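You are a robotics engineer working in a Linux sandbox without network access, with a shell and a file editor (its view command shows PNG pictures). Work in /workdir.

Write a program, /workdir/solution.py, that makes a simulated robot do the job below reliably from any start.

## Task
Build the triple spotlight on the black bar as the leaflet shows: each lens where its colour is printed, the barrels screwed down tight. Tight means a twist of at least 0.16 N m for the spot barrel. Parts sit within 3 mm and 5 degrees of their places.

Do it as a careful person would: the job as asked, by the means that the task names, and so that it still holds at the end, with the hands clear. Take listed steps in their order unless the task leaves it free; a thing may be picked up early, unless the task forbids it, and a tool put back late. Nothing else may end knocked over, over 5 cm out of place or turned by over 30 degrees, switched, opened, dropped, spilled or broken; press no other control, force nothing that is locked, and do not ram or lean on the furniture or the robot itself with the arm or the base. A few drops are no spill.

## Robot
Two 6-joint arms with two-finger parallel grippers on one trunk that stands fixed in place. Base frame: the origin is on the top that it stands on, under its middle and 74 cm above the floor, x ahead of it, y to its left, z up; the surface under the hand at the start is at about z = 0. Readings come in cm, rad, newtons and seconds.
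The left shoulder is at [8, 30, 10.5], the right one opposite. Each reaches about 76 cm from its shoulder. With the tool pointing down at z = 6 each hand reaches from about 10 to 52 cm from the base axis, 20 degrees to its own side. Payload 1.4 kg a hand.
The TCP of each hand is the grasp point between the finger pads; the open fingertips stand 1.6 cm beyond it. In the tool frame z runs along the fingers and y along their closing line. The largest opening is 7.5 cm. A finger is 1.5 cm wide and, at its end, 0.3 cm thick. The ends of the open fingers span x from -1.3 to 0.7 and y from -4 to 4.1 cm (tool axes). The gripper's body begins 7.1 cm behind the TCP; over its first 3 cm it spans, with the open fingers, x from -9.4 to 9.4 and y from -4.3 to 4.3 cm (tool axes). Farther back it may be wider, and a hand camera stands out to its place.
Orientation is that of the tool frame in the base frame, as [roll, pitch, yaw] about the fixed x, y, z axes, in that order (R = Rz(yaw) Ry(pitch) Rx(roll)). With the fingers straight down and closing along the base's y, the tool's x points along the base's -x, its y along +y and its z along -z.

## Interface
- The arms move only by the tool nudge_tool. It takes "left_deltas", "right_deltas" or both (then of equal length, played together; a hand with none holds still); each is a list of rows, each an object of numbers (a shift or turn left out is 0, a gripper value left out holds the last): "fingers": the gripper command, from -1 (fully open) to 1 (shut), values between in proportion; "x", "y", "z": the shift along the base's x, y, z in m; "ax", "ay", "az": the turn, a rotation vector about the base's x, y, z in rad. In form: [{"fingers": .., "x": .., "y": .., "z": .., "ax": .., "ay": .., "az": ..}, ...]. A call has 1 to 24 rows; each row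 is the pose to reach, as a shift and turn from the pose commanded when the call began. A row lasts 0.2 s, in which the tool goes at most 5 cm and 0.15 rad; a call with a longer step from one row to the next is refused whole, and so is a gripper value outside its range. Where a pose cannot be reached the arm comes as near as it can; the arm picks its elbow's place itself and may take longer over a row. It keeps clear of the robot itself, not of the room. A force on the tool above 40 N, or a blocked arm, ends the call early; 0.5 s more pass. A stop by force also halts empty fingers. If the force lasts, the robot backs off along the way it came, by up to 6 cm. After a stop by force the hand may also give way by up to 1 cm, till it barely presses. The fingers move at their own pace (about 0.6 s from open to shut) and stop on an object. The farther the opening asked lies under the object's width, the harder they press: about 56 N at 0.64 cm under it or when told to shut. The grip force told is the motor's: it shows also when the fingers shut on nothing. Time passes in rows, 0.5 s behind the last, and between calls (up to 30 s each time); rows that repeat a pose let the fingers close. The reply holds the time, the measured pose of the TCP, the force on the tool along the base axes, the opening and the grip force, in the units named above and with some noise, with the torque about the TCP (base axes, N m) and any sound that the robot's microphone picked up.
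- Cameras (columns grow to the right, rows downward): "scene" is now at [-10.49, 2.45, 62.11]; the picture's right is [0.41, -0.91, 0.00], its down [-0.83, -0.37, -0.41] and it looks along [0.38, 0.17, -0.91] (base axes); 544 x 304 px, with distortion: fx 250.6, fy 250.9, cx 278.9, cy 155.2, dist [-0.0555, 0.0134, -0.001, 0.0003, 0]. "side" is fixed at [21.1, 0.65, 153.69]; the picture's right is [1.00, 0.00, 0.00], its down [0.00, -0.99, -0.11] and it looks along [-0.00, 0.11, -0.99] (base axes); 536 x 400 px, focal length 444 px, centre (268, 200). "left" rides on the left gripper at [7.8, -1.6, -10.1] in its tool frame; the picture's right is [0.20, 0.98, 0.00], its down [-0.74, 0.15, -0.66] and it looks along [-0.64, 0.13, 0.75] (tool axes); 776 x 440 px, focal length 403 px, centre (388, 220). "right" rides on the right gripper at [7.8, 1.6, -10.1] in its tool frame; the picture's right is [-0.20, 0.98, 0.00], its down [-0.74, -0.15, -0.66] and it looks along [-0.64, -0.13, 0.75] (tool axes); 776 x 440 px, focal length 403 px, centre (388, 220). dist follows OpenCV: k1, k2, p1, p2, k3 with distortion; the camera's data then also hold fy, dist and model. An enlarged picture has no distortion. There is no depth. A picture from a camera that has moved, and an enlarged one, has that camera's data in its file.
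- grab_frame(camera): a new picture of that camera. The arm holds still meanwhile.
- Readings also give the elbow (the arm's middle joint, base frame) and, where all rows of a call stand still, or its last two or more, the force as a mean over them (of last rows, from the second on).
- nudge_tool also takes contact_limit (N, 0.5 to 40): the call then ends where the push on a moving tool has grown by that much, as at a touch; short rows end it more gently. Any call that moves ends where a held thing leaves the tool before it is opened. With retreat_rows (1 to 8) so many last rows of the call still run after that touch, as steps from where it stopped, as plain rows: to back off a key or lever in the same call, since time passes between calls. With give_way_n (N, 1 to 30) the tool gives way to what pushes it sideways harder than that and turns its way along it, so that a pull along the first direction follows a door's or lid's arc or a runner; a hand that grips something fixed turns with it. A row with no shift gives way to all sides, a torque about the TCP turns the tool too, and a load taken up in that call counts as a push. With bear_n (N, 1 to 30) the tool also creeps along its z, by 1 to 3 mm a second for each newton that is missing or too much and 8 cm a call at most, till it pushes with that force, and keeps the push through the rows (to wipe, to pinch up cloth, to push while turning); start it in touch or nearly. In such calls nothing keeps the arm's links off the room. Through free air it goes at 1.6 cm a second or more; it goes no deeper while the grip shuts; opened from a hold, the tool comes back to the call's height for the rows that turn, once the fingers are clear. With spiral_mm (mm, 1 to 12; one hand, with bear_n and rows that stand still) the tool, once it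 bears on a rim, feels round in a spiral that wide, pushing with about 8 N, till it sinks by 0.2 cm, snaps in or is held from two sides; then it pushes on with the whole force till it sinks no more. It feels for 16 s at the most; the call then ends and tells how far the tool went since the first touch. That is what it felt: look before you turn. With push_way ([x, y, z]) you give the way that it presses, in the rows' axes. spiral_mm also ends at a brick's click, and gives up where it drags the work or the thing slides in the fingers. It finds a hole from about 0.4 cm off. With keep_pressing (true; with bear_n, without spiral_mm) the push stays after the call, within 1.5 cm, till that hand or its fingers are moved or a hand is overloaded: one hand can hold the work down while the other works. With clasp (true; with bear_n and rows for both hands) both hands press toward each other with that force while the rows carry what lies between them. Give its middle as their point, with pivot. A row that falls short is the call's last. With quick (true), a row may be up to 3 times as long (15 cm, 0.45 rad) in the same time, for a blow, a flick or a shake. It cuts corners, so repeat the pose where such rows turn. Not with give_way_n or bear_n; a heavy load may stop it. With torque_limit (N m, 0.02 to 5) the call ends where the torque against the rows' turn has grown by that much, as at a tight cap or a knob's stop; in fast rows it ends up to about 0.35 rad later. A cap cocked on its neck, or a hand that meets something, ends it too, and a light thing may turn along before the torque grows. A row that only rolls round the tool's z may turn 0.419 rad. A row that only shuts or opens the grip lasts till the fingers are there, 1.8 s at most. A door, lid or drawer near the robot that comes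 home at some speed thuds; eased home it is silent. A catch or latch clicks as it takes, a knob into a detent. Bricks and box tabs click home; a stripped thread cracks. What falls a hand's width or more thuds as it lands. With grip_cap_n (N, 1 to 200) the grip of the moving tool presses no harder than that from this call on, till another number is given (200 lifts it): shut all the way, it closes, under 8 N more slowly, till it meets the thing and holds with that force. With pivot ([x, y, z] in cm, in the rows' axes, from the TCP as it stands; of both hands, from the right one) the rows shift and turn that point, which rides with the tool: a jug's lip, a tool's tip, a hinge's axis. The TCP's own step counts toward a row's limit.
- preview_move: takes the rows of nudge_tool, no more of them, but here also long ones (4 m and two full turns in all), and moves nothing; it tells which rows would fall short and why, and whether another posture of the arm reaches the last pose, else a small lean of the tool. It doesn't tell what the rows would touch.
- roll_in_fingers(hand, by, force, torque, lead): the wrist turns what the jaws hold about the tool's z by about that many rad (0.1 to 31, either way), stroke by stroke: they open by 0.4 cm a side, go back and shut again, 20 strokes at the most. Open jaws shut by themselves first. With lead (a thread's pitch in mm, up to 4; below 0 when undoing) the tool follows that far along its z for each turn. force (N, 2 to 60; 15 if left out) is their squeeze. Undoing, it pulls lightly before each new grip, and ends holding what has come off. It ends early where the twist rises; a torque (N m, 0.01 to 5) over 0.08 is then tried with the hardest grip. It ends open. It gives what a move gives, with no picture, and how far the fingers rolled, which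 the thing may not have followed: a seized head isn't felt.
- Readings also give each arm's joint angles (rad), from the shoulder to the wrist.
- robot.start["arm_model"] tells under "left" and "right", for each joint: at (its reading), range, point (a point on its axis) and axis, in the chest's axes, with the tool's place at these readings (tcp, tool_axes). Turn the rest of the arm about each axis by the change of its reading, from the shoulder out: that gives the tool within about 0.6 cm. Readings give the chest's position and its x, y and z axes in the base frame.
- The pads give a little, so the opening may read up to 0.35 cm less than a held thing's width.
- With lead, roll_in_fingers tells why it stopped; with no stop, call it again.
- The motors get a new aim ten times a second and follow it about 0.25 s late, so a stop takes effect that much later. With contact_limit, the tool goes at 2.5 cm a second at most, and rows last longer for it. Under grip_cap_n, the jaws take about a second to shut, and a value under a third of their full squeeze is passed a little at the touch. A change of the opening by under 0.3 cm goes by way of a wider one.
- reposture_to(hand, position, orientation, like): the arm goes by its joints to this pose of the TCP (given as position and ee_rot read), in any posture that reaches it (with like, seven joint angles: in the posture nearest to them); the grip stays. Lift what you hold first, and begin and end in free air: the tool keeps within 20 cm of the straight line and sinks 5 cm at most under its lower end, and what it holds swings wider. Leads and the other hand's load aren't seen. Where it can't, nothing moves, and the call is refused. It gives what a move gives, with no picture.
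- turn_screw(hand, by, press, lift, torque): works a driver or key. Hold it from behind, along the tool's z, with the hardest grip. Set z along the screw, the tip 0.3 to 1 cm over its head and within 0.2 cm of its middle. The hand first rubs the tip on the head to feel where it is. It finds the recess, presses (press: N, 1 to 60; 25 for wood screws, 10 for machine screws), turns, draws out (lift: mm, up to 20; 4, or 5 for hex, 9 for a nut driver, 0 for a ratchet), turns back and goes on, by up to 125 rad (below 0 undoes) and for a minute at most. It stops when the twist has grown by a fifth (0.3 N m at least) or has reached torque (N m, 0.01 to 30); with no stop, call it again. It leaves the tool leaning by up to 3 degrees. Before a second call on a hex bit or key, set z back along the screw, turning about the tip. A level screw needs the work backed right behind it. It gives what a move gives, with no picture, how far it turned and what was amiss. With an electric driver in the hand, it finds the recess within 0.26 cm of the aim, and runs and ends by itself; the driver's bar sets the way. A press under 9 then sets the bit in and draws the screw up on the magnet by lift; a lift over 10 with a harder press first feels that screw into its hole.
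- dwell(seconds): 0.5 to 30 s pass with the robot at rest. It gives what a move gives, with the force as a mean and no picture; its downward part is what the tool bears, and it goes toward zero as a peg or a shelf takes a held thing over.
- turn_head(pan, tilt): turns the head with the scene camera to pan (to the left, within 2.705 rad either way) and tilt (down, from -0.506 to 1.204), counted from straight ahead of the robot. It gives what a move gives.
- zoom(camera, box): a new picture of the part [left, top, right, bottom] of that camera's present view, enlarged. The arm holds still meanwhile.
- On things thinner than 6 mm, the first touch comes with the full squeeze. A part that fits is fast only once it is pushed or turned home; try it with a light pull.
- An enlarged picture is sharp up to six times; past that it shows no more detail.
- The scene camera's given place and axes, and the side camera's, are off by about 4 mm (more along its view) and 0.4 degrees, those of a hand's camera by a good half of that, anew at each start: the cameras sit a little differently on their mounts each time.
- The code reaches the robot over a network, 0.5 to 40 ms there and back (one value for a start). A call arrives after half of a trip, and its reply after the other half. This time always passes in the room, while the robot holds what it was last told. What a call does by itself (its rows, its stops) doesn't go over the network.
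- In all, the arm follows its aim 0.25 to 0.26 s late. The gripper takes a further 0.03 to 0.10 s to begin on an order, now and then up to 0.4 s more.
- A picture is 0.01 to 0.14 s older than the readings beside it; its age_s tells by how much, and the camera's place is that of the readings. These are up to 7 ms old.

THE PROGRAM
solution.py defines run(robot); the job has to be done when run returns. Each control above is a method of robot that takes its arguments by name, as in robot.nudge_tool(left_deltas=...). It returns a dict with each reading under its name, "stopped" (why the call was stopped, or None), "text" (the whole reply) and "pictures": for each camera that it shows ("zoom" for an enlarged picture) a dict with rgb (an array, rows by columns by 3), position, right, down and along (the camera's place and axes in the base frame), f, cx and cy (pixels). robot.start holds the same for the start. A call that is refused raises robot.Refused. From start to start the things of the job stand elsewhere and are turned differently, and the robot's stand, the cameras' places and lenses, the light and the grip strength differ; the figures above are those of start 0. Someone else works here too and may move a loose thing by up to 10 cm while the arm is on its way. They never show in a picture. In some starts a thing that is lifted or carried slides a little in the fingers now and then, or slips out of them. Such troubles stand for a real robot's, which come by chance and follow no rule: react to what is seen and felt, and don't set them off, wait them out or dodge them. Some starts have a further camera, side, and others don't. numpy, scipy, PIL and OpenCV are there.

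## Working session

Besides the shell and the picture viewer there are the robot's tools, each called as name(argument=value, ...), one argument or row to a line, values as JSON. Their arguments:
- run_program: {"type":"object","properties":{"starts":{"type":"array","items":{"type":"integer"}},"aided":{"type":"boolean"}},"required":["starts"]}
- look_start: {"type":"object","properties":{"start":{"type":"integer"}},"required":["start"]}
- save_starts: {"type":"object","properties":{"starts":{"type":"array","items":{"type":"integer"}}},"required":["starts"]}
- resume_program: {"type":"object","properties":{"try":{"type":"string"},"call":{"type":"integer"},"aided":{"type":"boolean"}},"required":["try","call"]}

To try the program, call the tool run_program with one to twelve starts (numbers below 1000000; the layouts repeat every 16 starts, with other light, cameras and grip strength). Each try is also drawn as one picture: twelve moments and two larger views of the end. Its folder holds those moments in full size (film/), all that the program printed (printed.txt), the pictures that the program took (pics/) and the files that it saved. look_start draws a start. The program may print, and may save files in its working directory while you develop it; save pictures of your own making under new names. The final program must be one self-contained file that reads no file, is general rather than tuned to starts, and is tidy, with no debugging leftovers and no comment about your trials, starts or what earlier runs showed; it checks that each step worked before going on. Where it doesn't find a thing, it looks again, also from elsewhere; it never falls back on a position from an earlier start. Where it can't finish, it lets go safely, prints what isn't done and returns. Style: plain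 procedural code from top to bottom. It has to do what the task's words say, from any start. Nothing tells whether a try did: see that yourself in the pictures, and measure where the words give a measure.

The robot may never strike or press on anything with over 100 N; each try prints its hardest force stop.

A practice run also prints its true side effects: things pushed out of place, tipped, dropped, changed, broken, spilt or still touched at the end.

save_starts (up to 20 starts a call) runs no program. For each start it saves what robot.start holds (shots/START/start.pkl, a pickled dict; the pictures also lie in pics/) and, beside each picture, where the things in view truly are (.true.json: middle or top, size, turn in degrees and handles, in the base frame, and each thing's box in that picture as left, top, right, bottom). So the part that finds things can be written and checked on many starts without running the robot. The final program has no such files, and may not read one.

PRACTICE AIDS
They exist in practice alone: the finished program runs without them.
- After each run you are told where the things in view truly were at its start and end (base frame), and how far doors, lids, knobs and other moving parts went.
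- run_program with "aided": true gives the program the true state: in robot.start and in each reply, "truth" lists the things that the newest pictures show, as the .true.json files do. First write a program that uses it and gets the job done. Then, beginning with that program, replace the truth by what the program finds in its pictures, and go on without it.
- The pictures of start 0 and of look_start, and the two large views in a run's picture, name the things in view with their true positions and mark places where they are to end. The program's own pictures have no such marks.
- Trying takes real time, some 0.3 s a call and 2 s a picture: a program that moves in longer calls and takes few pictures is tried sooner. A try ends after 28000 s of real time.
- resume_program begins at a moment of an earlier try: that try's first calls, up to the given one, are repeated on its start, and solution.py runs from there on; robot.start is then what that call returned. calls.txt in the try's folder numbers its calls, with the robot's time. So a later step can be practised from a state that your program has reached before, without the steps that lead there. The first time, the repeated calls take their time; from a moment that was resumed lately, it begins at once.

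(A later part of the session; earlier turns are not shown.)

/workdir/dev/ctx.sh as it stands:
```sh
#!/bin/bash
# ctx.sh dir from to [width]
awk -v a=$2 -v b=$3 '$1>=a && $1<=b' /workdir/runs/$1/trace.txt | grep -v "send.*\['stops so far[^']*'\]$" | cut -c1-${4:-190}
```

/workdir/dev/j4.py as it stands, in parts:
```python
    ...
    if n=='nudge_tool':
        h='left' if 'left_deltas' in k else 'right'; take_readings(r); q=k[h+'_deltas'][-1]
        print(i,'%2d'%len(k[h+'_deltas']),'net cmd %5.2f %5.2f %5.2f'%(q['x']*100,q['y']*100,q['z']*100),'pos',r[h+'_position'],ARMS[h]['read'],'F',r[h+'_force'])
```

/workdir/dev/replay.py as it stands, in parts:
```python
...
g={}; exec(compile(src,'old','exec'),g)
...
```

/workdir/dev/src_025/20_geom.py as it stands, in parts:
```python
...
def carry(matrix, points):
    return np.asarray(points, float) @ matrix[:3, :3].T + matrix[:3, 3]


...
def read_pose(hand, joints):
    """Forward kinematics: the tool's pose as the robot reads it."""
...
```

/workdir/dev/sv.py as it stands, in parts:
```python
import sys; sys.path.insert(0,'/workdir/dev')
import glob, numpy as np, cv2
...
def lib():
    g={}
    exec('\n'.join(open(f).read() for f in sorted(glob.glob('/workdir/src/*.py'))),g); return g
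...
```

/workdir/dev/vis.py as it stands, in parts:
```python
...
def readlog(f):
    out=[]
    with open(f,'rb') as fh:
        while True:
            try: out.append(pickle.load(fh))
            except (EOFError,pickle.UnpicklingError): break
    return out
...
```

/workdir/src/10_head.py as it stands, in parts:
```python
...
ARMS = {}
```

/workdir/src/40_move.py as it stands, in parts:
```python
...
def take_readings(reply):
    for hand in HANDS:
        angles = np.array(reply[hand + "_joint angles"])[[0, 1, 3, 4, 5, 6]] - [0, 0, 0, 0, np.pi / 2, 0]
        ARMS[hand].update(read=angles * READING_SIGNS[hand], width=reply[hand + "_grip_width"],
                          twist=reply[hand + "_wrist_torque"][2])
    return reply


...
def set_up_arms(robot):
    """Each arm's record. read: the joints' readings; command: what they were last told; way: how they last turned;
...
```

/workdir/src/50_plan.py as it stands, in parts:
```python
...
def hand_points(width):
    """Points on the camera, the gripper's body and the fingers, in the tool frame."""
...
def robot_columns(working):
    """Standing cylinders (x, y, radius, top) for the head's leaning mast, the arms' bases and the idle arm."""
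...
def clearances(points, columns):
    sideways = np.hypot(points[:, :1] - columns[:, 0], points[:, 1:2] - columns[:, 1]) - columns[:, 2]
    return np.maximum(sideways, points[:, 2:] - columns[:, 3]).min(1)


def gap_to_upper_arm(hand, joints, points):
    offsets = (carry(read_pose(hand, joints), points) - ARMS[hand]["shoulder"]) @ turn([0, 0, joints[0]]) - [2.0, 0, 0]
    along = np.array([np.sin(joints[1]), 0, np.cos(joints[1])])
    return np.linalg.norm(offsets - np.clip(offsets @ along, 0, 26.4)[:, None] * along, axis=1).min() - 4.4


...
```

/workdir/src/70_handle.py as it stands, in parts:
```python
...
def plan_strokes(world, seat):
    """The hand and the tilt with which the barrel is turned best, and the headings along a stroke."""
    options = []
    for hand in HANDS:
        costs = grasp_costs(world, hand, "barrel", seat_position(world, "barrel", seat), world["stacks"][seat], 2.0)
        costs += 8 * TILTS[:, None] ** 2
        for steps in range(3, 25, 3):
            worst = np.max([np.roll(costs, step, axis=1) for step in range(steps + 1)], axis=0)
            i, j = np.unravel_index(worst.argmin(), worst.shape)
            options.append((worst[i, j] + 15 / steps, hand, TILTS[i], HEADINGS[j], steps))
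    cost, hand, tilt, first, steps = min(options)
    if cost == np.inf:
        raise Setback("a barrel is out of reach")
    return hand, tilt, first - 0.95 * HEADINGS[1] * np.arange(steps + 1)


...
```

```bash
cd /workdir && cat dev/sv.py | head -30; ls runs | sed 's/_.*//' | uniq -c | tr '\n' ' '; cat > dev/reach.py <<'E'
import sys,glob,re; sys.path.insert(0,'/workdir/dev')
from vis import *
from sv import lib
L=lib(); globals().update(L); np.set_printoptions(precision=2,suppress=True,linewidth=200)
class R: pass
for f in sorted(glob.glob('/workdir/runs/%s*/log.pkl'%sys.argv[1])):
    log=[x for x in readlog(f) if x[0]!='note']; rb=R(); st=dict(log[0][2]); rb.start=st; set_up_arms(rb); seen=0
    for i,(n,k,r) in enumerate(log):
        if 'text' in r and 'out of reach' in r['text'] and seen<4:
            seen+=1; h='left' if 'left_deltas' in k else 'right'; take_readings(r); j=ARMS[h]['read']
            line=[l for l in r['text'].split('\n') if 'out of reach' in l][0]
            pts=hand_points(ARMS[h]['width']); T=read_pose(h,j)
            print(f.split('/')[-2],i,h,len(k[h+'_deltas']),j,T[:3,3],'gap up %.1f col %.1f'%(gap_to_upper_arm(h,j,pts),clearances(carry(T,pts),np.array(robot_columns(h))).min()),line[line.index('can:')+5:][:110])
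E
python3 dev/reach.py 02
```

```text
import sys; sys.path.insert(0,'/workdir/dev')
import glob, numpy as np, cv2
from vis import readlog, pic
def lib():
    g={}
    exec('\n'.join(open(f).read() for f in sorted(glob.glob('/workdir/src/*.py'))),g); return g
NAMES={'heat sink':'sink','led module':'led','reflector cup':'cup','spot barrel':'barrel'}
def load_survey(d,L):
    log=readlog(d+'/log.pkl'); tiles=[];hands=[];T={}
    for i,(n,k,r) in enumerate(log):
        if n=='zoom':
            p=pic(r); v=dict(rgb=p['rgb'],pose=L['camera_pose'](p),f=p['f'],centre=np.array([p['cx'],p['cy']]),truth=r.get('truth',[]))
            nx=log[i+1] if i+1<len(log) else ('','',{})
            if nx[0]=='note' and nx[1]=='tile': tiles.append(v)
            if nx[0]=='note' and nx[1]=='view': v.update(nx[2]); hands.append(v)
        if n!='note':
            for t in r.get('truth',[]): T[(t['name'],tuple(t['centre']))]=t
    return dict(tiles=tiles,hands=hands,truth=list(T.values()),start=log[0][2])
def dirs(): return sorted(glob.glob('/workdir/runs/018_*')+glob.glob('/workdir/runs/019_*'),key=lambda d:int(d.split('start')[1]))
      1 002       1 003       1 004       1 005       2 006       1 007       3 008       2 009       1 010       1 011       1 012       1 013       1 014       1 015       1 016       4 017      12 018       4 019       1 020       6 021      12 022       6 023      12 024      12 025 022_start49 389 right 11 [-0.59 -0.41  2.54  0.97  0.03 -0.57] [ 15.03 -39.5    2.75] gap up 0.3 col 0.7 row 9 (row 9: the arm would meet the robot's body; short by 0.4 cm and 0.0 rad)
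022_start49 798 right 5 [-1.   -0.18  1.71  1.51 -0.02  0.02] [ 16.77 -46.18  19.11] gap up 5.6 col 10.9 row 1 (row 1: joint 4 at its end (1 is at the shoulder); short by 1.2 cm and 0.035 rad)
022_start51 172 left 12 [ 1.04 -0.16  1.77  1.51  0.06 -0.  ] [16.28 45.51 17.6 ] gap up 5.0 col 9.5 row 8 (row 8: joint 4 at its end (1 is at the shoulder); short by 1.3 cm and 0.0 rad)
022_start52 73 left 11 [ 0.73 -0.18  1.78  1.51 -0.01  0.24] [18.7  43.06 17.61] gap up 4.3 col 8.6 row 2 (row 2: joint 4 at its end (1 is at the shoulder); short by 0.5 cm and 0.052 rad)
022_start52 189 right 23 [ 1.5   0.65  0.87  1.51 -0.05  1.5 ] [ 3.77 14.66 15.12] gap up 16.2 col 2.3 row 19 (row 19: the arm would meet the other arm; short by 0.6 cm and 0.017 rad)
022_start52 221 left 12 [ 0.66 -0.19  1.77  1.52 -0.01  0.26] [19.72 42.2  17.87] gap up 4.5 col 8.7 row 2 (row 2: joint 4 at its end (1 is at the shoulder); short by 0.8 cm and 0.087 rad)
022_start53 98 left 24 [-0.69  0.67  0.81  1.51 -0.21  0.27] [40.97  7.16 15.66] gap up 8.9 col 21.2 row 22 (row 22: joint 4 at its end (1 is at the shoulder); short by 0.5 cm and 0.035 rad)
022_start53 99 left 13 [-0.69  0.67  0.81  1.51 -0.22  0.31] [41.12  7.36 15.73] gap up 8.9 col 21.4 row 1 (row 1: joint 4 at its end (1 is at the shoulder); short by 1.1 cm and 0.087 rad)
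022_start54 165 right 11 [ 1.48  0.74  1.16  1.23  0.01 -1.81] [14.5  15.92  3.93] gap up 17.9 col 0.7 row 4 (row 4: the arm would meet the robot's body; short by 0.4 cm and 0.017 rad)
022_start54 167 right 11 [ 1.49  0.74  1.16  1.23  0.01 -1.8 ] [14.35 15.69  3.92] gap up 17.9 col 0.7 row 6 (row 6: the arm would meet the robot's body; short by 0.4 cm and 0.0 rad)
022_start54 169 right 11 [ 1.49  0.74  1.16  1.23  0.02 -1.8 ] [14.39 15.92  3.96] gap up 18.0 col 0.6 row 5 (row 5: the arm would meet the robot's body; short by 0.3 cm and 0.0 rad)
022_start54 171 right 11 [ 1.49  0.74  1.16  1.22  0.02 -1.8 ] [14.31 15.96  3.96] gap up 18.0 col 0.5 row 5 (row 5: the arm would meet the robot's body; short by 0.4 cm and 0.017 rad)
022_start57 236 left 17 [0.36 0.4  1.19 1.51 0.02 0.02] [37.49 41.5  16.  ] gap up 9.0 col 15.6 row 10 (row 10: joint 4 at its end (1 is at the shoulder); short by 1.2 cm and 0.035 rad)
022_start58 119 left 7 [-1.09  0.92  0.29  1.44 -0.07 -0.13] [ 30.2  -15.2   17.87] gap up 10.3 col 15.3 row 1 (row 1: the arm can't take that pose from this posture; short by 0.5 cm and 0.0 rad)
022_start58 233 left 11 [ 0.8  -0.51  2.59  1.   -0.03  0.65] [11.72 40.47  2.75] gap up 0.3 col -0.6 row 7 (row 7: the arm would meet the robot's body; short by 0.4 cm and 0.0 rad)
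022_start58 235 left 11 [ 0.81 -0.51  2.59  1.   -0.02  0.66] [11.71 40.45  2.77] gap up 0.3 col -0.6 row 8 (row 8: the arm would meet the robot's body; short by 0.4 cm and 0.0 rad)
022_start58 237 left 11 [ 0.8  -0.51  2.59  1.   -0.03  0.66] [11.71 40.47  2.74] gap up 0.3 col -0.6 row 8 (row 8: the arm would meet the robot's body; short by 0.5 cm and 0.0 rad)
022_start62 213 right 24 [ 0.68  0.63  0.85  1.46 -0.02  0.7 ] [37.24 -0.33 15.85] gap up 12.3 col 20.6 row 12 (row 12: joint 4 at its end (1 is at the shoulder); short by 1.3 cm and 0.017 rad)
022_start63 40 left 24 [-0.07 -0.12  1.74  1.49  0.   -0.05] [26.02 28.33 17.37] gap up 5.7 col 11.5 row 13 (row 13: joint 4 at its end (1 is at the shoulder); short by 1.1 cm and 0.052 rad)
022_start63 77 left 24 [ 0.95 -0.14  1.81  1.48  0.01 -0.  ] [16.91 44.98 16.18] gap up 4.7 col 8.2 row 5 (row 5: joint 4 at its end (1 is at the shoulder); short by 2.0 cm and 0.105 rad)
022_start63 117 left 9 [ 0.79 -0.09  1.76  1.48 -0.02  0.09] [19.78 44.75 16.4 ] gap up 5.5 col 9.8 row 2 (row 2: joint 4 at its end (1 is at the shoulder); short by 1.0 cm and 0.052 rad)
022_start63 120 left 10 [ 0.96 -0.14  1.79  1.48 -0.    0.04] [16.81 45.73 16.61] gap up 5.1 col 8.7 row 6 (row 6: joint 4 at its end (1 is at the shoulder); short by 1.5 cm and 0.122 rad)
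024_start64 139 right 24 [0.47 0.3  1.29 1.51 0.02 0.46] [ 33.31 -14.34  17.04] gap up 9.0 col 15.2 row 19 (row 19: joint 4 at its end (1 is at the shoulder); short by 0.3 cm and 0.052 rad)
024_start68 78 left 11 [ 0.92 -0.18  1.77  1.51 -0.   -0.12] [17.57 44.3  17.76] gap up 4.7 col 9.4 row 6 (row 6: joint 4 at its end (1 is at the shoulder); short by 0.9 cm and 0.0 rad)
024_start71 141 left 10 [ 0.12  0.49  1.02  1.43  0.05 -0.18] [45.04 32.92 16.95] gap up 10.5 col 19.0 row 3 (row 3: joint 4 at its end (1 is at the shoulder); short by 2.2 cm and 0.035 rad)
024_start71 144 left 13 [ 0.13  0.5   1.02  1.43  0.05 -0.16] [45.13 33.73 16.76] gap up 10.6 col 19.2 row 3 (row 3: joint 4 at its end (1 is at the shoulder); short by 2.8 cm and 0.07 rad)
024_start71 222 left 11 [-0.77  0.8   0.76  1.4   0.01 -0.45] [37.51 -3.42 11.02] gap up 11.5 col 19.2 row 1 (row 1: joint 4 at its end (1 is at the shoulder); short by 0.7 cm and 0.035 rad)
024_start71 223 left 11 [-0.77  0.81  0.74  1.4   0.01 -0.45] [37.67 -3.63 11.17] gap up 11.5 col 19.4 row 1 (row 1: joint 4 at its end (1 is at the shoulder); short by 1.2 cm and 0.105 rad)
024_start72 107 left 19 [ 0.73 -0.18  1.78  1.51 -0.05  0.22] [18.55 43.63 17.6 ] gap up 4.5 col 8.9 row 10 (row 10: joint 4 at its end (1 is at the shoulder); short by 0.5 cm and 0.052 rad)
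024_start72 603 right 5 [0.24 0.57 0.99 1.51 0.02 0.34] [ 42.94 -19.8   14.67] gap up 9.1 col 19.4 row 2 (row 2: joint 4 at its end (1 is at the shoulder); short by 0.9 cm and 0.0 rad)
024_start72 702 right 24 [-0.18  0.81  0.55  1.52  0.08  0.28] [ 51.22 -38.42  15.22] gap up 8.8 col 25.3 row 21 (row 21: joint 4 at its end (1 is at the shoulder); short by 1.0 cm and 0.0 rad)
024_start74 240 left 14 [ 1.   -0.09  2.29  1.21 -0.06  0.07] [11.44 41.06  5.3 ] gap up -0.6 col 0.5 row 4 (row 4: the arm would meet the robot's body; short by 0.9 cm and 0.017 rad)
024_start74 241 left 11 [ 1.   -0.09  2.29  1.2  -0.07  0.07] [11.57 41.23  5.23] gap up -0.6 col 0.7 row 1 (row 1: the arm would meet the robot's body; short by 0.7 cm and 0.052 rad)
024_start75 250 left 16 [-1.81 -0.14  1.89  1.5   0.04  0.02] [ 1.5  13.99 14.82] gap up 3.5 col -1.3 row 6 (row 6: the arm would meet the robot's body; short by 0.7 cm and 0.035 rad)
024_start75 253 left 2 [-1.8  -0.14  1.89  1.51  0.05  0.02] [ 1.47 14.21 14.89] gap up 3.4 col -1.2 row 1 (row 1: joint 4 at its end (1 is at the shoulder); short by 0.5 cm and 0.0 rad)
024_start75 282 left 24 [ 1.09 -0.09  1.73  1.51  0.03  0.06] [15.49 47.51 17.03] gap up 5.4 col 9.0 row 2 (row 2: joint 4 at its end (1 is at the shoulder); short by 0.6 cm and 0.017 rad)
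024_start75 316 left 16 [-1.82 -0.16  1.88  1.5   0.03 -0.01] [ 1.27 14.02 15.24] gap up 3.6 col -0.9 row 5 (row 5: the arm would meet the robot's body; short by 0.6 cm and 0.035 rad)
024_start76 556 left 22 [ 1.   -0.13  1.79  1.51 -0.01 -0.06] [16.07 45.55 16.57] gap up 4.7 col 8.7 row 18 (row 18: joint 4 at its end (1 is at the shoulder); short by 1.3 cm and 0.0 rad)
024_start78 106 left 11 [ 0.81 -0.17  1.78  1.51  0.04 -0.17] [19.69 42.18 17.46] gap up 4.4 col 9.0 row 5 (row 5: joint 4 at its end (1 is at the shoulder); short by 1.3 cm and 0.017 rad)
024_start78 159 right 11 [ 0.69  0.94  0.65  1.4  -0.08 -0.75] [44.21 -0.23  7.37] gap up 14.0 col 30.0 row 2 (row 2: joint 4 at its end (1 is at the shoulder); short by 1.8 cm and 0.052 rad)
024_start78 163 right 11 [ 0.68  0.94  0.69  1.4  -0.1  -0.77] [43.8  -0.92  6.25] gap up 14.2 col 29.9 row 1 (row 1: joint 4 at its end (1 is at the shoulder); short by 1.0 cm and 0.07 rad)
024_start78 164 right 24 [ 0.68  0.88  0.71  1.41 -0.11 -0.77] [43.41 -1.15  8.41] gap up 14.0 col 29.2 row 2 (row 2: joint 4 at its end (1 is at the shoulder); short by 2.2 cm and 0.017 rad)
025_start84 70 left 3 [-0.93  0.73  1.09  1.04  0.02  0.02] [34.03 -8.08  5.7 ] gap up 17.8 col 16.9 row 1 (row 1: the arm can't take that pose from this posture; short by 0.0 cm and 0.052 rad)
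025_start84 253 left 3 [-1.12  0.6   1.32  1.07 -0.25  1.81] [33.78 -8.27  7.69] gap up 19.7 col 12.3 row 1 (row 1: the arm can't take that pose from this posture; short by 0.0 cm and 0.052 rad)
025_start86 279 left 23 [-0.28 -0.65  2.25  1.47 -0.04 -0.04] [13.97 28.15 12.57] gap up -1.7 col 1.3 row 21 (row 21: the arm would meet the robot's body; short by 1.2 cm and 0.157 rad)
025_start86 308 left 24 [ 0.19 -0.95  2.2   1.47  0.15  0.18] [13.94 29.79 15.61] gap up -1.0 col 4.2 row 19 (row 19: the arm would meet the robot's body; short by 0.7 cm and 0.07 rad)
025_start86 310 left 3 [ 0.19 -0.95  2.2   1.47  0.15  0.18] [13.93 29.77 15.59] gap up -1.1 col 4.2 row 1 (row 1: the arm would meet the robot's body; short by 0.4 cm and 0.052 rad)
025_start86 312 left 3 [ 0.18 -0.96  2.2   1.47  0.15  0.18] [13.91 29.71 15.6 ] gap up -1.1 col 4.2 row 1 (row 1: the arm would meet the robot's body; short by 0.4 cm and 0.07 rad)
025_start90 174 left 11 [-1.47  0.08  2.22  1.1  -0.04  0.07] [ 8.46 14.26  2.87] gap up 2.2 col 1.3 row 3 (row 3: the arm would meet the robot's body; short by 0.9 cm and 0.035 rad)
025_start90 261 left 14 [ 0.86 -0.5   2.54  1.06 -0.03  0.61] [11.15 40.68  3.93] gap up 0.1 col -0.4 row 12 (row 12: the arm would meet the robot's body; short by 0.4 cm and 0.0 rad)
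```

```bash
cd /workdir && cp -r src dev/src_025b && cat dev/replay.py
```

```text
"""Replays a logged run through its own solution.py and dumps the state at each hand picture."""
import sys, os, copy, pickle, time, inspect as insp
sys.path.insert(0,'/workdir/dev')
import numpy as np, cv2
cv2.setNumThreads(1)
from vis import readlog
d=sys.argv[1].rstrip('/'); log=[e for e in readlog(d+'/log.pkl') if e[0]!='note']
src=open(d+'/solution.py').read(); src=src[:src.index('class _Log:')]
g={}; exec(compile(src,'old','exec'),g)
import glob
pics=sorted([f for f in glob.glob(d+'/pics/*.png') if not os.path.basename(f).startswith('000_')],key=lambda f:int(os.path.basename(f).split('_')[0]))
PIC={i:f for i,f in zip([i for i,e in enumerate(log) if i and e[2].get('pictures')],pics)}
class End(BaseException): pass
class Fake:
    class Refused(Exception): pass
    def __init__(s): s.n=0; s.start=s.reply(0); s.bad=0
    def reply(s,i):
        r=dict(log[i][2]); 
        if 'pictures' in r:
            r['pictures']={k:dict(v,rgb=cv2.imread(PIC[i] if i else '%s/pics/000_%s.png'%(d,k))[:,:,::-1].copy()) for k,v in r['pictures'].items()}
        return r
    def __getattr__(s,name):
        def call(**kw):
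            s.n+=1
            if s.n>=len(log): raise End()
            if log[s.n][0]!=name: print('diverged at',s.n,name,log[s.n][0]); raise End()
            if name=='zoom' and kw['box']!=log[s.n][1]['box']: s.bad+=1
            return s.reply(s.n)
        return call
R=Fake(); W={}; out=[]
gr=g['withdraw']
def withdraw(robot,world): W['w']=world; gr(robot,world)
g['withdraw']=withdraw
hv=g['hand_view']
def hand_view(robot,hand,*a):
    v=hv(robot,hand,*a); f=sys._getframe(1); loc=f.f_locals
    w={k:x for k,x in W.get('w',{}).items() if k not in('first views','overhang')}
    out.append(copy.deepcopy(dict(n=R.n,png=os.path.abspath(PIC[R.n]),hand=hand,fn=f.f_code.co_name,caller=f.f_back.f_code.co_name,view={k:x for k,x in v.items() if k!='rgb'},arms=g['ARMS'],world=w,
        args={k:loc[k] for k in('seat','reach','doubt','kind','local','thing','spread') if k in loc},truth=log[R.n][2].get('truth',[]))))
    return v
g['hand_view']=hand_view
t=time.time()
try: g['run'](R)
except End: pass
except Exception as e: print('exception',repr(e))
pickle.dump(out,open(d+'/views.pkl','wb')); print(d,'calls',R.n,'of',len(log),'box mismatches',R.bad,'views',len(out),'cpu',round(time.time()-t))
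```

```bash
cd /workdir && cat > dev/calls.py <<'E'
import sys; sys.path.insert(0,'/workdir/dev')
from vis import *
np.set_printoptions(precision=2,suppress=True,linewidth=220)
log=readlog('/workdir/runs/'+sys.argv[1]+'/log.pkl')
for i in range(int(sys.argv[2]),int(sys.argv[3])+1):
    n,k,r=log[i]
    for h in ('left','right'):
        if h+'_deltas' in k:
            e=k[h+'_deltas'][-1]; j=np.array(r[h+'_joint angles'])[[0,1,3,4,5,6]]
            print(i,h[0],len(k[h+'_deltas']),'ask',np.array([e['x'],e['y'],e['z']])*100,'pos',np.array(r[h+'_position']),'j',j.round(3).tolist(),'F',r[h+'_force'],'w',r[h+'_grip_width'],'OOR' if 'out of reach' in r['text'] else '',r['stopped'] or '')
E
for a in "83 376 388" "84 405 418" "85 305 319" "87 548 566" "93 350 363"; do set -- $a; echo == $1; grep -B12 -m1 "do not get" runs/025_start$1/trace.txt | grep "approach [lr]" | tail -1| cut -c1-150; python3 dev/calls.py 025_start$1 $2 $3; done
```

```text
== 83
 374  approach right ('lens', 'amber') at [ 48.3 -48.8] seat 2 spot None cost 0.5 tilt 0.1 head 4.97->6.94  t=713 real=1399
376 r 5 ask [ 1.67 -0.57 -3.92] pos [ 47.22 -45.39  11.25] j [-0.401, 0.675, 0.955, 1.381, 1.669, 0.955] F [-3.6, 1.1, -2.7] w 6.56  
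379 r 14 ask [ 1.17 -3.85 -8.9 ] pos [ 48.38 -49.21   3.35] j [-0.461, 0.845, 0.976, 1.225, 1.676, 0.881] F [-0.3, -0.4, 1.4] w 6.56  
381 r 11 ask [-0.21 -0.11 -1.21] pos [ 48.06 -49.18   1.7 ] j [-0.461, 0.846, 1.038, 1.173, 1.684, 0.892] F [0.5, -0.4, 1.8] w 6.56  
383 r 11 ask [ 0.1  -0.14  0.31] pos [ 48.28 -49.41   2.42] j [-0.461, 0.846, 1.009, 1.192, 1.689, 0.887] F [0.2, 0.0, 1.7] w 6.56  
385 r 11 ask [-0.16  0.04 -0.34] pos [ 47.86 -49.27   1.65] j [-0.459, 0.846, 1.037, 1.18, 1.696, 0.887] F [3.1, -1.6, 5.7] w 6.56  
387 r 11 ask [ 0.24 -0.1   0.3 ] pos [ 48.24 -49.3    1.94] j [-0.459, 0.846, 1.026, 1.178, 1.689, 0.888] F [1.5, -0.4, 1.1] w 6.56  
== 84
 405  approach right ('lens', 'white') at [ 51.6 -45.7] seat 1 spot None cost 0.8 tilt 0.2 head 5.76->6.68  t=818 real=1681
405 r 4 ask [-0.23 -0.02  2.68] pos [ 32.9  -27.23  11.7 ] j [0.101, 0.101, 1.742, 1.234, 1.569, -0.003] F [0.8, -0.1, -2.1] w 6.56  
406 r 23 ask [ 15.26 -16.09  -1.25] pos [ 47.97 -42.97  10.48] j [-0.298, 0.599, 1.112, 1.175, 1.632, 0.229] F [4.4, -0.5, 1.4] w 6.56  
409 r 14 ask [ 4.09 -3.51 -8.71] pos [ 52.13 -46.97   4.42] j [-0.358, 0.859, 0.913, 1.112, 1.609, 0.194] F [0.2, -0.3, 1.5] w 6.56  
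411 r 11 ask [ 0.04  0.34 -1.68] pos [ 52.26 -46.59   2.84] j [-0.346, 0.878, 0.937, 1.082, 1.621, 0.197] F [0.4, -0.8, 1.3] w 6.56  
413 r 11 ask [-0.09 -0.01 -0.43] pos [ 52.31 -46.49   2.67] j [-0.344, 0.88, 0.941, 1.077, 1.614, 0.19] F [-0.2, -0.4, 1.1] w 6.56  
415 r 11 ask [-0.12 -0.06 -0.24] pos [ 52.09 -46.57   1.97] j [-0.344, 0.883, 0.963, 1.061, 1.627, 0.197] F [0.7, -0.6, 1.8] w 6.56  
417 r 11 ask [ 0.08 -0.01  0.34] pos [ 52.13 -46.5    2.11] j [-0.344, 0.883, 0.958, 1.066, 1.621, 0.195] F [1.3, -0.8, 1.9] w 6.56  
== 85
 301  approach right ('cup', None) at [34.7 10.6] seat 0 spot None cost 1.3 tilt 0.3 head 0.92->6.41  t=550 real=1154
305 r 24 ask [18.86 51.48 -2.61] pos [32.82  5.28 14.99] j [0.892, 0.639, 0.867, 1.351, 1.492, -0.002] F [-3.5, -4.4, -3.0] w 6.6  
306 r 7 ask [-2.05  1.25 -3.48] pos [31.15  6.91  9.83] j [0.942, 0.623, 1.101, 1.148, 1.491, 0.0] F [3.1, 4.7, 2.1] w 6.6  
309 r 13 ask [ 3.6   3.64 -7.21] pos [34.96 10.74  5.56] j [0.949, 0.833, 0.918, 1.075, 1.562, 0.002] F [-0.2, -1.1, 0.8] w 6.6  
310 r 11 ask [-0.69  0.28 -0.97] pos [34.26 11.04  4.43] j [0.949, 0.836, 0.958, 1.042, 1.518, 0.005] F [1.4, 0.8, 0.9] w 6.6  
312 r 11 ask [-0.18  0.07 -1.66] pos [34.19 10.99  2.69] j [0.953, 0.857, 0.986, 1.012, 1.532, 0.023] F [0.2, 0.3, 1.8] w 6.6  
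314 r 11 ask [-0.15  0.18 -0.06] pos [34.02 11.32  2.68] j [0.956, 0.859, 0.986, 1.005, 1.52, 0.017] F [0.5, -0.6, 0.5] w 6.6  
316 r 11 ask [ 0.1  -0.07  0.1 ] pos [34.11 11.37  3.02] j [0.956, 0.86, 0.967, 1.019, 1.524, 0.019] F [1.0, -0.6, 1.3] w 6.6  
318 r 11 ask [-0.05 -0.17 -0.24] pos [34.05 11.14  2.45] j [0.956, 0.867, 0.976, 1.016, 1.531, 0.021] F [1.1, -0.1, 0.5] w 6.6  
== 87
 545  approach left ('lens', 'amber') at [ 20.2 -23.6] seat 2 spot None cost 1.4 tilt 0.3 head 5.11->5.76  t=1004 real=2111
548 l 24 ask [ -2.16 -30.12  -2.91] pos [13.18 17.07 16.81] j [1.108, -0.684, 2.108, 1.286, 1.646, 0.136] F [0.6, -0.1, 2.2] w 6.62  
549 l 22 ask [  5.25 -35.41  -3.73] pos [ 18.04 -18.7   11.51] j [1.333, 0.738, 0.862, 1.124, 1.614, 0.115] F [1.5, -5.2, 0.7] w 6.62  
552 l 14 ask [ 0.52 -6.76 -8.73] pos [ 18.72 -25.83   5.68] j [1.351, 1.082, 0.487, 1.082, 1.623, 0.154] F [-0.5, -1.3, 0.2] w 6.62  
553 l 11 ask [-0.15  0.38 -0.65] pos [ 18.39 -24.96   4.12] j [1.349, 1.096, 0.508, 1.103, 1.606, 0.127] F [-1.3, 4.3, -0.8] w 6.62  
554 l 12 ask [ 0.1  -0.53  0.93] pos [ 18.58 -25.53   4.92] j [1.353, 1.1, 0.476, 1.101, 1.625, 0.143] F [-0.9, -1.1, 0.5] w 6.62  
556 l 11 ask [-0.14 -0.12 -0.19] pos [ 18.27 -25.4    3.61] j [1.353, 1.1, 0.524, 1.072, 1.606, 0.134] F [-1.7, 2.1, -0.2] w 6.62  
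557 l 11 ask [ 0.1  -0.25  0.62] pos [ 18.53 -25.81   4.8 ] j [1.353, 1.105, 0.476, 1.089, 1.611, 0.131] F [-0.1, -0.8, 0.5] w 6.62  
559 l 11 ask [-0.16  0.15 -0.03] pos [ 18.35 -25.74   4.87] j [1.351, 1.112, 0.456, 1.107, 1.602, 0.136] F [-0.2, -2.5, 1.1] w 6.62  
561 l 11 ask [ 0.16  0.09 -0.08] pos [ 18.43 -25.42   4.41] j [1.354, 1.114, 0.468, 1.11, 1.623, 0.133] F [-0.4, 0.5, -1.1] w 6.62  
563 l 11 ask [-0.08 -0.17  0.1 ] pos [ 18.48 -26.19   5.72] j [1.354, 1.114, 0.428, 1.107, 1.614, 0.138] F [-0.3, -1.3, 1.9] w 6.62  
564 l 11 ask [-0.12  0.54 -1.29] pos [ 18.26 -25.19   3.55] j [1.354, 1.115, 0.49, 1.103, 1.614, 0.134] F [-0.3, -2.7, 2.1] w 6.62  
565 l 11 ask [ 0.08 -0.35  0.55] pos [ 18.39 -25.54   3.65] j [1.354, 1.117, 0.49, 1.087, 1.614, 0.133] F [-0.9, -4.7, 2.1] w 6.62  
== 93
 347  approach right ('cup', None) at [15.9  4. ] seat 1 spot None cost 0.0 tilt 0 head 1.31->6.68  t=653 real=1304
350 r 24 ask [ 3.76 46.67 -2.73] pos [17.94  0.11 14.53] j [1.18, 0.318, 1.367, 1.395, 1.543, -0.002] F [-2.0, -2.4, -1.6] w 6.57  
351 r 6 ask [-2.88  0.71 -2.8 ] pos [15.15  1.59 11.79] j [1.274, 0.342, 1.443, 1.306, 1.543, -0.005] F [0.6, 2.5, 1.9] w 6.57  
354 r 14 ask [ 1.44  3.96 -8.41] pos [16.57  5.99  4.54] j [1.274, 0.555, 1.422, 1.119, 1.546, -0.007] F [0.3, 0.1, 2.1] w 6.57  
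356 r 11 ask [-0.98  0.08 -1.53] pos [16.05  5.92  2.73] j [1.285, 0.559, 1.491, 1.044, 1.543, 0.002] F [0.5, 0.6, 1.5] w 6.57  
358 r 11 ask [-0.15  0.15  0.22] pos [15.9   6.15  3.09] j [1.286, 0.559, 1.475, 1.056, 1.534, 0.01] F [0.7, 0.5, 0.8] w 6.57  
360 r 11 ask [-0.02 -0.09 -0.08] pos [15.75  5.97  2.75] j [1.286, 0.564, 1.485, 1.051, 1.531, 0.012] F [1.1, 1.6, 0.9] w 6.57  
362 r 11 ask [0.11 0.14 0.3 ] pos [15.81  6.19  3.28] j [1.29, 0.564, 1.459, 1.072, 1.536, 0.01] F [1.0, 0.3, 1.1] w 6.57  
```

```bash
cd /workdir && diff dev/src_024/40_move.py src/40_move.py | head -150; grep -n "def pick_up" -A22 dev/src_024/70_handle.py; grep -c "do not get" runs/02[24]*/printed.txt | tr '\n' ' '
```

```text
17,18c17,19
<     """Each arm's record. read: the joints' readings; command: what they were last told; slant and rise: the
<     readings' error; errors: all earlier values of these two; mishaps: the poses at which a step failed.
---
>     """Each arm's record. read: the joints' readings; command: what they were last told; way: how they last turned;
>     still: those that the last run-in held; slant and rise: the readings' error; errors: all earlier values of
>     these two; goal: the pose last travelled to; mishaps: the goals at which a step failed.
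23,24c24,25
<                           rise=0.0, errors=[np.zeros(4)], way=np.ones(6), fingers=-1.0, held=None, mishaps=[],
<                           checked=False)
---
>                           rise=0.0, errors=[np.zeros(4)], way=np.ones(6), fingers=-1.0, held=None, goal=np.eye(4),
>                           still=np.zeros(6, bool), mishaps=[], checked=False)
52a54,55
>         if "out of reach" in reply["text"]:
>             reply["stopped"] = "a pose was out of reach"
70c73
<         commands.append(aim + lag(way))
---
>         commands.append(np.where(run_up > 1e-5, aim + lag(way), arm["command"]))
85,86c88,89
< def nearest_joints(hand, tool):
<     """Joints for the pose, leaning the tool outward as little as the arm's reach demands."""
---
> def nearest_joints(hand, tool, pivot=None):
>     """Joints for the pose, leaning the tool outward about the pivot as little as the arm's reach demands."""
89,90c92,93
<         joints = joints_for(hand, about(tool[:3, 3], turn(side * tilt)) @ tool)
<         if joints is not None and joints[3] < HIGH[3] - 0.035:
---
>         joints = joints_for(hand, about(tool[:3, 3] if pivot is None else pivot, turn(side * tilt)) @ tool)
>         if joints is not None and joints[3] < upper_limits(joints)[3] - 0.035:
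106a110,134
> def pinned(hand, joints, fixed, values):
>     """Holds some joints at given values. The others keep the TCP, or the part held, in its place.
> 
>     Returns the joints and how far the tool leans for it.
>     """
>     held, tool = ARMS[hand]["held"], read_pose(hand, joints)
>     pivot = held["pose"][:3, 3] if held else np.zeros(3)
> 
>     def error(trial):
>         change = inverse(tool) @ read_pose(hand, trial)
>         return np.r_[carry(change, pivot) - pivot, turn_vector(change)]
> 
>     result = np.where(fixed, values, joints)
>     jacobian = np.array([error(joints + 1e-4 * step) for step in np.eye(6)[~fixed]]).T / 1e-4
>     for _ in range(2):
>         result[~fixed] -= np.linalg.lstsq(jacobian, error(result), rcond=None)[0]
>     return result, np.linalg.norm(error(result)[3:])
> 
> 
> def may_rest(hand, joints, values):
>     """Which of the two sticky joints at the shoulder can stay at these values, the others making up for it."""
>     return np.array([index < 2 and pinned(hand, joints, np.arange(6) == index, values)[1] < 0.015
>                      for index in range(6)])
> 
> 
108,111c136,144
<     """A path that ends by coming straight down, with every joint last moving the same way each time."""
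<     top = raised(tool, height)
<     above, final = nearest_joints(hand, top), nearest_joints(hand, tool)
<     back = above - np.where(final - above < -1e-4, -1, 1) * [0.012, 0.016, 0.016, 0.02, 0.02, 0.02]
---
>     """A path that ends by coming straight down, each joint either resting or last moving in a known way."""
>     arm = ARMS[hand]
>     above, final = nearest_joints(hand, raised(tool, height)), nearest_joints(hand, tool)
>     arm["still"] = may_rest(hand, above, final)
>     resting = arm["still"] & may_rest(hand, final, arm["read"])
>     final = pinned(hand, final, resting, arm["read"])[0]
>     above = pinned(hand, above, arm["still"], final)[0]
>     run_up = (RUN_UP + arm["still"] * [0, 0.02, 0, 0, 0, 0]) * ~resting
>     back = above - np.where(final - above < -1e-4, -run_up, run_up)
113c146,147
<     return path + list(np.linspace(back, above, 4)) + straight(hand, top, tool, 0.25)
---
>     path = [pinned(hand, joints, resting, arm["read"])[0] for joints in path]
>     return path + list(np.linspace(back, above, 4)) + list(np.linspace(above, final, 5)[1:])
130c164
< def sink_by(robot, hand, depth, **options):
---
> def sink_by(robot, hand, depth):
134c168,169
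<     return send(robot, hand, [joints + arm["command"] - arm["read"] for joints in path + path[-1:]], **options)
---
>     path = [pinned(hand, joints, arm["still"], arm["read"])[0] for joints in path + path[-1:]]
>     return send(robot, hand, [joints + arm["command"] - arm["read"] for joints in path])
211,214c246,247
<     group = [("fingers", np.eye(4))]
<     seen = search_shift(view, visible_edges(view, group, tool), 0.8, 0.9) @ tool
<     seen, confirmed = fit_edges(view, group, seen, (0.3, 0.006, 0.006))
<     if confirmed > 0.6:
---
>     seen, merit = locate(view, alone("fingers"), tool, tool[:3, 3], (0.4, 0.008, 0.008))
>     if merit > 0.6:
216c249
<     return confirmed > 0.6
---
>     return merit > 0.6
72:def pick_up(robot, world, move):
73-    hand, thing = move["hand"], move["thing"]
74-    arm, kind = ARMS[hand], thing["kind"]
75-    above = extent(kind)[1] - PARTS[kind]["tip"] + 0.5
76-    for height, reach, spread in [(above, 0.8, (1, 0.02, 0.1))] + [(0.0, 0.4, (1, 0.01, 0.05))] * 4:
77-        settle(robot, hand, raised(grasp_of(move), height))
78-        if not sight_part(robot, hand, thing, reach, spread):
79-            raise Setback("a %s was lost from sight" % kind)
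80-        miss = (tool_now(hand) - grasp_of(move))[:3, 3]
81-        if np.linalg.norm(miss[:2]) < 0.2 and abs(miss[2]) < 0.1:
82-            break
83-    if np.linalg.norm(miss[:2]) > 0.6 or abs(miss[2]) > 0.28:
84-        raise Setback("the fingers do not get to a %s" % kind)
85-    if not grip(robot, hand, kind):
86-        raise Setback("the fingers missed a %s" % kind)
87-    forget(world, thing)
88-    arm["held"] = dict(thing, pose=inverse(tool_now(hand)) @ thing["pose"], width=arm["width"],
89-                       end_yaw=yaw_of(thing["pose"]) + move["end_heading"] - move["heading"])
90-    lift(robot, hand, 2.5)
91-
92-
93-def let_go(robot, hand):
94-    """Opens the fingers without any load on them; gives the part with its pose."""
runs/022_start49/printed.txt:0 runs/022_start50/printed.txt:0 runs/022_start51/printed.txt:0 runs/022_start52/printed.txt:0 runs/022_start53/printed.txt:0 runs/022_start54/printed.txt:0 runs/022_start57/printed.txt:0 runs/022_start58/printed.txt:0 runs/022_start59/printed.txt:0 runs/022_start61/printed.txt:0 runs/022_start62/printed.txt:0 runs/022_start63/printed.txt:0 runs/024_start64/printed.txt:0 runs/024_start66/printed.txt:0 runs/024_start68/printed.txt:1 runs/024_start70/printed.txt:0 runs/024_start71/printed.txt:0 runs/024_start72/printed.txt:2 runs/024_start73/printed.txt:1 runs/024_start74/printed.txt:1 runs/024_start75/printed.txt:0 runs/024_start76/printed.txt:0 runs/024_start77/printed.txt:1 runs/024_start78/printed.txt:3 
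```

```bash
cd /workdir && python3 - <<'E'
s=open('dev/replay.py').read()
if 'SETTLE' not in s:
    s=s.replace("t=time.time()\n","""SETTLE=[]; fo=g['follow']
def follow(robot,hand,path,*a,**k):
    A=g['ARMS'][hand]; r0=A['read'].copy(); c0=A['command'].copy(); who=sys._getframe(1).f_code.co_name; who2=sys._getframe(2).f_code.co_name
    try: return fo(robot,hand,path,*a,**k)
    finally: SETTLE.append(dict(n=R.n,hand=hand,who=who,who2=who2,start=r0,c0=c0,path=np.array(path),read=A['read'].copy(),way=A['way'].copy(),still=A.get('still',np.zeros(6,bool)).copy(),held=bool(A['held']),miss=(g['read_pose'](hand,A['read'])-g['read_pose'](hand,path[-1]))[:3,3]))
g['follow']=follow
t=time.time()
""",1).replace("pickle.dump(out,","pickle.dump(SETTLE,open(d+'/follows.pkl','wb')); pickle.dump(out,")
    open('dev/replay.py','w').write(s)
E
export OMP_NUM_THREADS=1 OPENBLAS_NUM_THREADS=1
(for s in 93 85 79; do python3 dev/replay.py runs/025_start$s; done > /tmp/rp1.txt 2>&1 &) ; (for s in 83 87 84; do python3 dev/replay.py runs/025_start$s; done > /tmp/rp2.txt 2>&1 &) ; dev/ctx.sh 025_start79 344 356 200;  dev/ctx.sh 025_start79 500 620 220 | grep -v "send.*stops so far: 1'\]" | head -40; grep -h "bias" runs/025_start87/trace.txt | sed -n '60,200p' | grep -B6 -A3 "does not fit" ; grep -B8 -A2 "does not fit" runs/025_start87/trace.txt | cut -c1-220 | head -14
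```

```text
 344   sight_part True [cup 0.93] change [ 0.7 -0.5  0.   0.   0.   0. ] bias [  2.3   7.5  -1.2 -15.3]
 344  approach True
 344  pick_up 
 346   sight_part True [cup 0.97,cup 0.93] change [-1.2  1.6 -0.  -0.  -0.   0. ] bias [  2.1   7.4  -1.2 -14. ]
 348   sight_part True [cup 0.91] change [ 0.7 -0.7 -0.   0.   0.  -0. ] bias [  2.3   7.4  -1.2 -15.3]
 349   grip True 4.3
 350  mount 
 353    !! measure a sighting does not fit the left arm's readings [cup 0.79,bar 0.77]
 353   !! mount a sighting does not fit the left arm's readings []
 353  withdraw 
 356   send right {} F [0.8, 0.4, 0.5] M [-0.02, 0.0, 0.0] stopped in row 2 (left hand): the arm was blocked; the commanded pose is now the measured one ['stops so far: 1', 'stopped in row 2 (left han
 501   sight_part True [cup 0.96] change [-6.2  1.5  0.  -0.  -0.  -0. ] bias [ 2.5  6.3 -1.2  7.1]
 501  approach True
 501  pick_up 
 503   sight_part True [cup 0.91,cup 0.99] change [-0.8 -0.1  0.   0.   0.   0. ] bias [ 2.5  6.5 -1.2  8.1]
 505   sight_part True [cup 1.00] change [-0.1  0.1 -0.   0.   0.   0. ] bias [ 2.5  6.5 -1.2  8.3]
 506   grip True 4.32
 507  mount 
 511   measure [cup 0.95,bar 0.80] rel [-25.4  -2.8  11.1   1.4   1.5  -0.3] inhand [ 0.3  0.3 -0.5  0.   0.   0. ] bar [-21.5  13.2] bias [  4.7   7.7  -1.3 -18.1]
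 513   measure [cup 0.97,bar 0.79] rel [-0.3  1.5 13.1  3.5 -1.6 -0.1] inhand [-0.  0.  0.  0.  0.  0.] bar [-1.8  0. ] bias [  4.8   7.8  -1.3 -20.8]
 515   measure [cup 0.97,bar 0.81] rel [ 0.5  4.4  5.8  3.3 -1.8  0.2] inhand [-0.   0.   0.1 -0.   0.  -0. ] bar [-1.9 -0.1] bias [  4.7   8.   -1.1 -23. ]
 517   measure [cup 0.96,bar 0.85] rel [-1.5  1.9  3.7  2.7 -1.5 -0.1] inhand [-0.   0.   0.   0.   0.1  0. ] bar [0.4 0.3] bias [  4.6   8.   -1.5 -24.3]
 519   measure [cup 0.99,bar 0.80] rel [-1.   2.1 11.7  3.1 -2.   0.4] inhand [-0.   0.   0.   0.1  0.   0. ] bar [-0.4  0.1] bias [  4.3   8.2  -1.2 -24.2]
 522   measure [cup 0.97,bar 0.83] rel [-2.   0.4  6.2  2.2 -1.   0. ] inhand [-0.  -0.  -0.  -0.   0.1  0. ] bar [0.2 0.2] bias [  4.3   8.3  -1.3 -23.4]
 523   sink_by 0.77 went 0.27 F [-1.4, 0.2, 2.1]
 524   measure [cup 0.97,bar 0.86] rel [-3.   1.8  3.7  2.5 -1.1  0.3] inhand [-0.  0.  0.  0.  0.  0.] bar [0.4 0.8] bias [  4.1   8.2  -1.5 -22.8]
 527   measure [cup 0.87,bar 0.94] rel [-5.2  6.5  4.6 11.4 -2.8 -0.8] inhand [ 0.  -0.  -0.   0.   0.1  0. ] bar [4.5 5.2] bias [  4.2   8.2  -0.9 -21.1]
 532   !! mount the left hand is held up short of its place []
 532  withdraw 
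 539  survey 
 562  survey [bar 0.79] ['blue', 'white', 'amber'] [314.  -83.3  -0.    0.    0.   91.5] [('barrel', 12, -15), ('barrel', 41, -13), ('lens', 19, -24), ('barrel', 31, -30), ('lens', 42, -23), ('lens', 15, -47)] {} [2, 3, 
 562  set_down 
 566   sink_by 0.50 went 0.46 F [0.7, -0.7, 1.3]
 567   sink_by 0.50 went 0.63 F [0.5, -0.1, 1.3]
 568   sink_by 0.50 went 0.45 F [0.7, 0.4, 0.6]
 569   sink_by 0.50 went 0.52 F [0.2, 0.6, 1.2]
 570   sink_by 0.50 went 0.59 F [1.2, -0.3, 1.9]
 571   sink_by 0.50 went 0.32 F [1.2, -0.1, 3.9]
 572   sink_by 0.50 went 0.07 F [4.2, 1.6, 13.0]
 573   sink_by 0.50 went -0.02 F [5.3, 2.9, 17.2]
 576  approach left ('cup', None) at [22.1 41.8] seat 0 spot None cost 3.0 tilt 0.45 head 1.44->4.45  t=946 real=2017
 580   sight_part True [cup 0.84] change [ 0.9  1.   0.   0.  -0.   0. ] bias [  3.9   6.8  -1.1 -11.1]
 580  approach True
 580  pick_up 
 582   sight_part True [cup 0.91,cup 0.84] change [-2.7  9.7 -0.  -0.  -0.   0. ] bias [  3.3   6.7  -1.1 -11.4]
 584   sight_part True [cup 0.89] change [-0.5  1.4  0.   0.  -0.  -0. ] bias [  3.4   6.6  -1.1 -12.2]
 586   sight_part True [cup 0.90] change [-0.2 -0.1  0.  -0.   0.   0. ] bias [  3.4   6.6  -1.1 -12.1]
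 587   grip True 4.3
 588  mount 
 591   send left {} F [-0.1, -0.3, 2.3] M [0.06, 0.04, 0.0] stopped in row 1 (left hand): the force on the tool passed its limit at 40 N (the readings are from after the stop); the commanded pose is now the measured one 
 591   !! mount the left arm was stopped: stopped in row 1 (left hand): the force on the tool passed its limit at 40 N (the readings are from after the stop); the commanded pose is now the measured one []
 235  approach True
 235  pick_up 
 237   sight_part True [cup 0.98,cup 0.98] change [ 0.3  1.4 -0.  -0.  -0.   0. ] bias [-1.9  5.6  1.4 -1.5]
 239   sight_part True [cup 0.99] change [ 0.2  0.5 -0.   0.  -0.   0. ] bias [-1.9  5.6  1.4 -1.9]
 240   grip True 4.33
 241  mount 
 243   measure [cup 0.90,bar 0.59,bar 0.60] rel [-1.6 -6.9 38.9  4.2  3.7  0.4] inhand [ 0.4 -0.9 -0.2 -0.  -0.1 -0. ] bar [5.5 6.6] bias [-3.3 11.   2.  -2.7]
 245   measure [cup 0.95,bar 0.61] rel [-4.5 -1.1 18.8  0.5 -0.8 -0.1] inhand [-0. -0. -0. -0. -0. -0.] bar [ 5.2 -5. ] bias [-2.9 10.9  1.8 -0.7]
 247    !! measure a sighting does not fit the left arm's readings [cup 0.97,bar 0.53,bar 0.57]
 247   !! mount a sighting does not fit the left arm's readings []
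 247  withdraw 
 252  survey 
```

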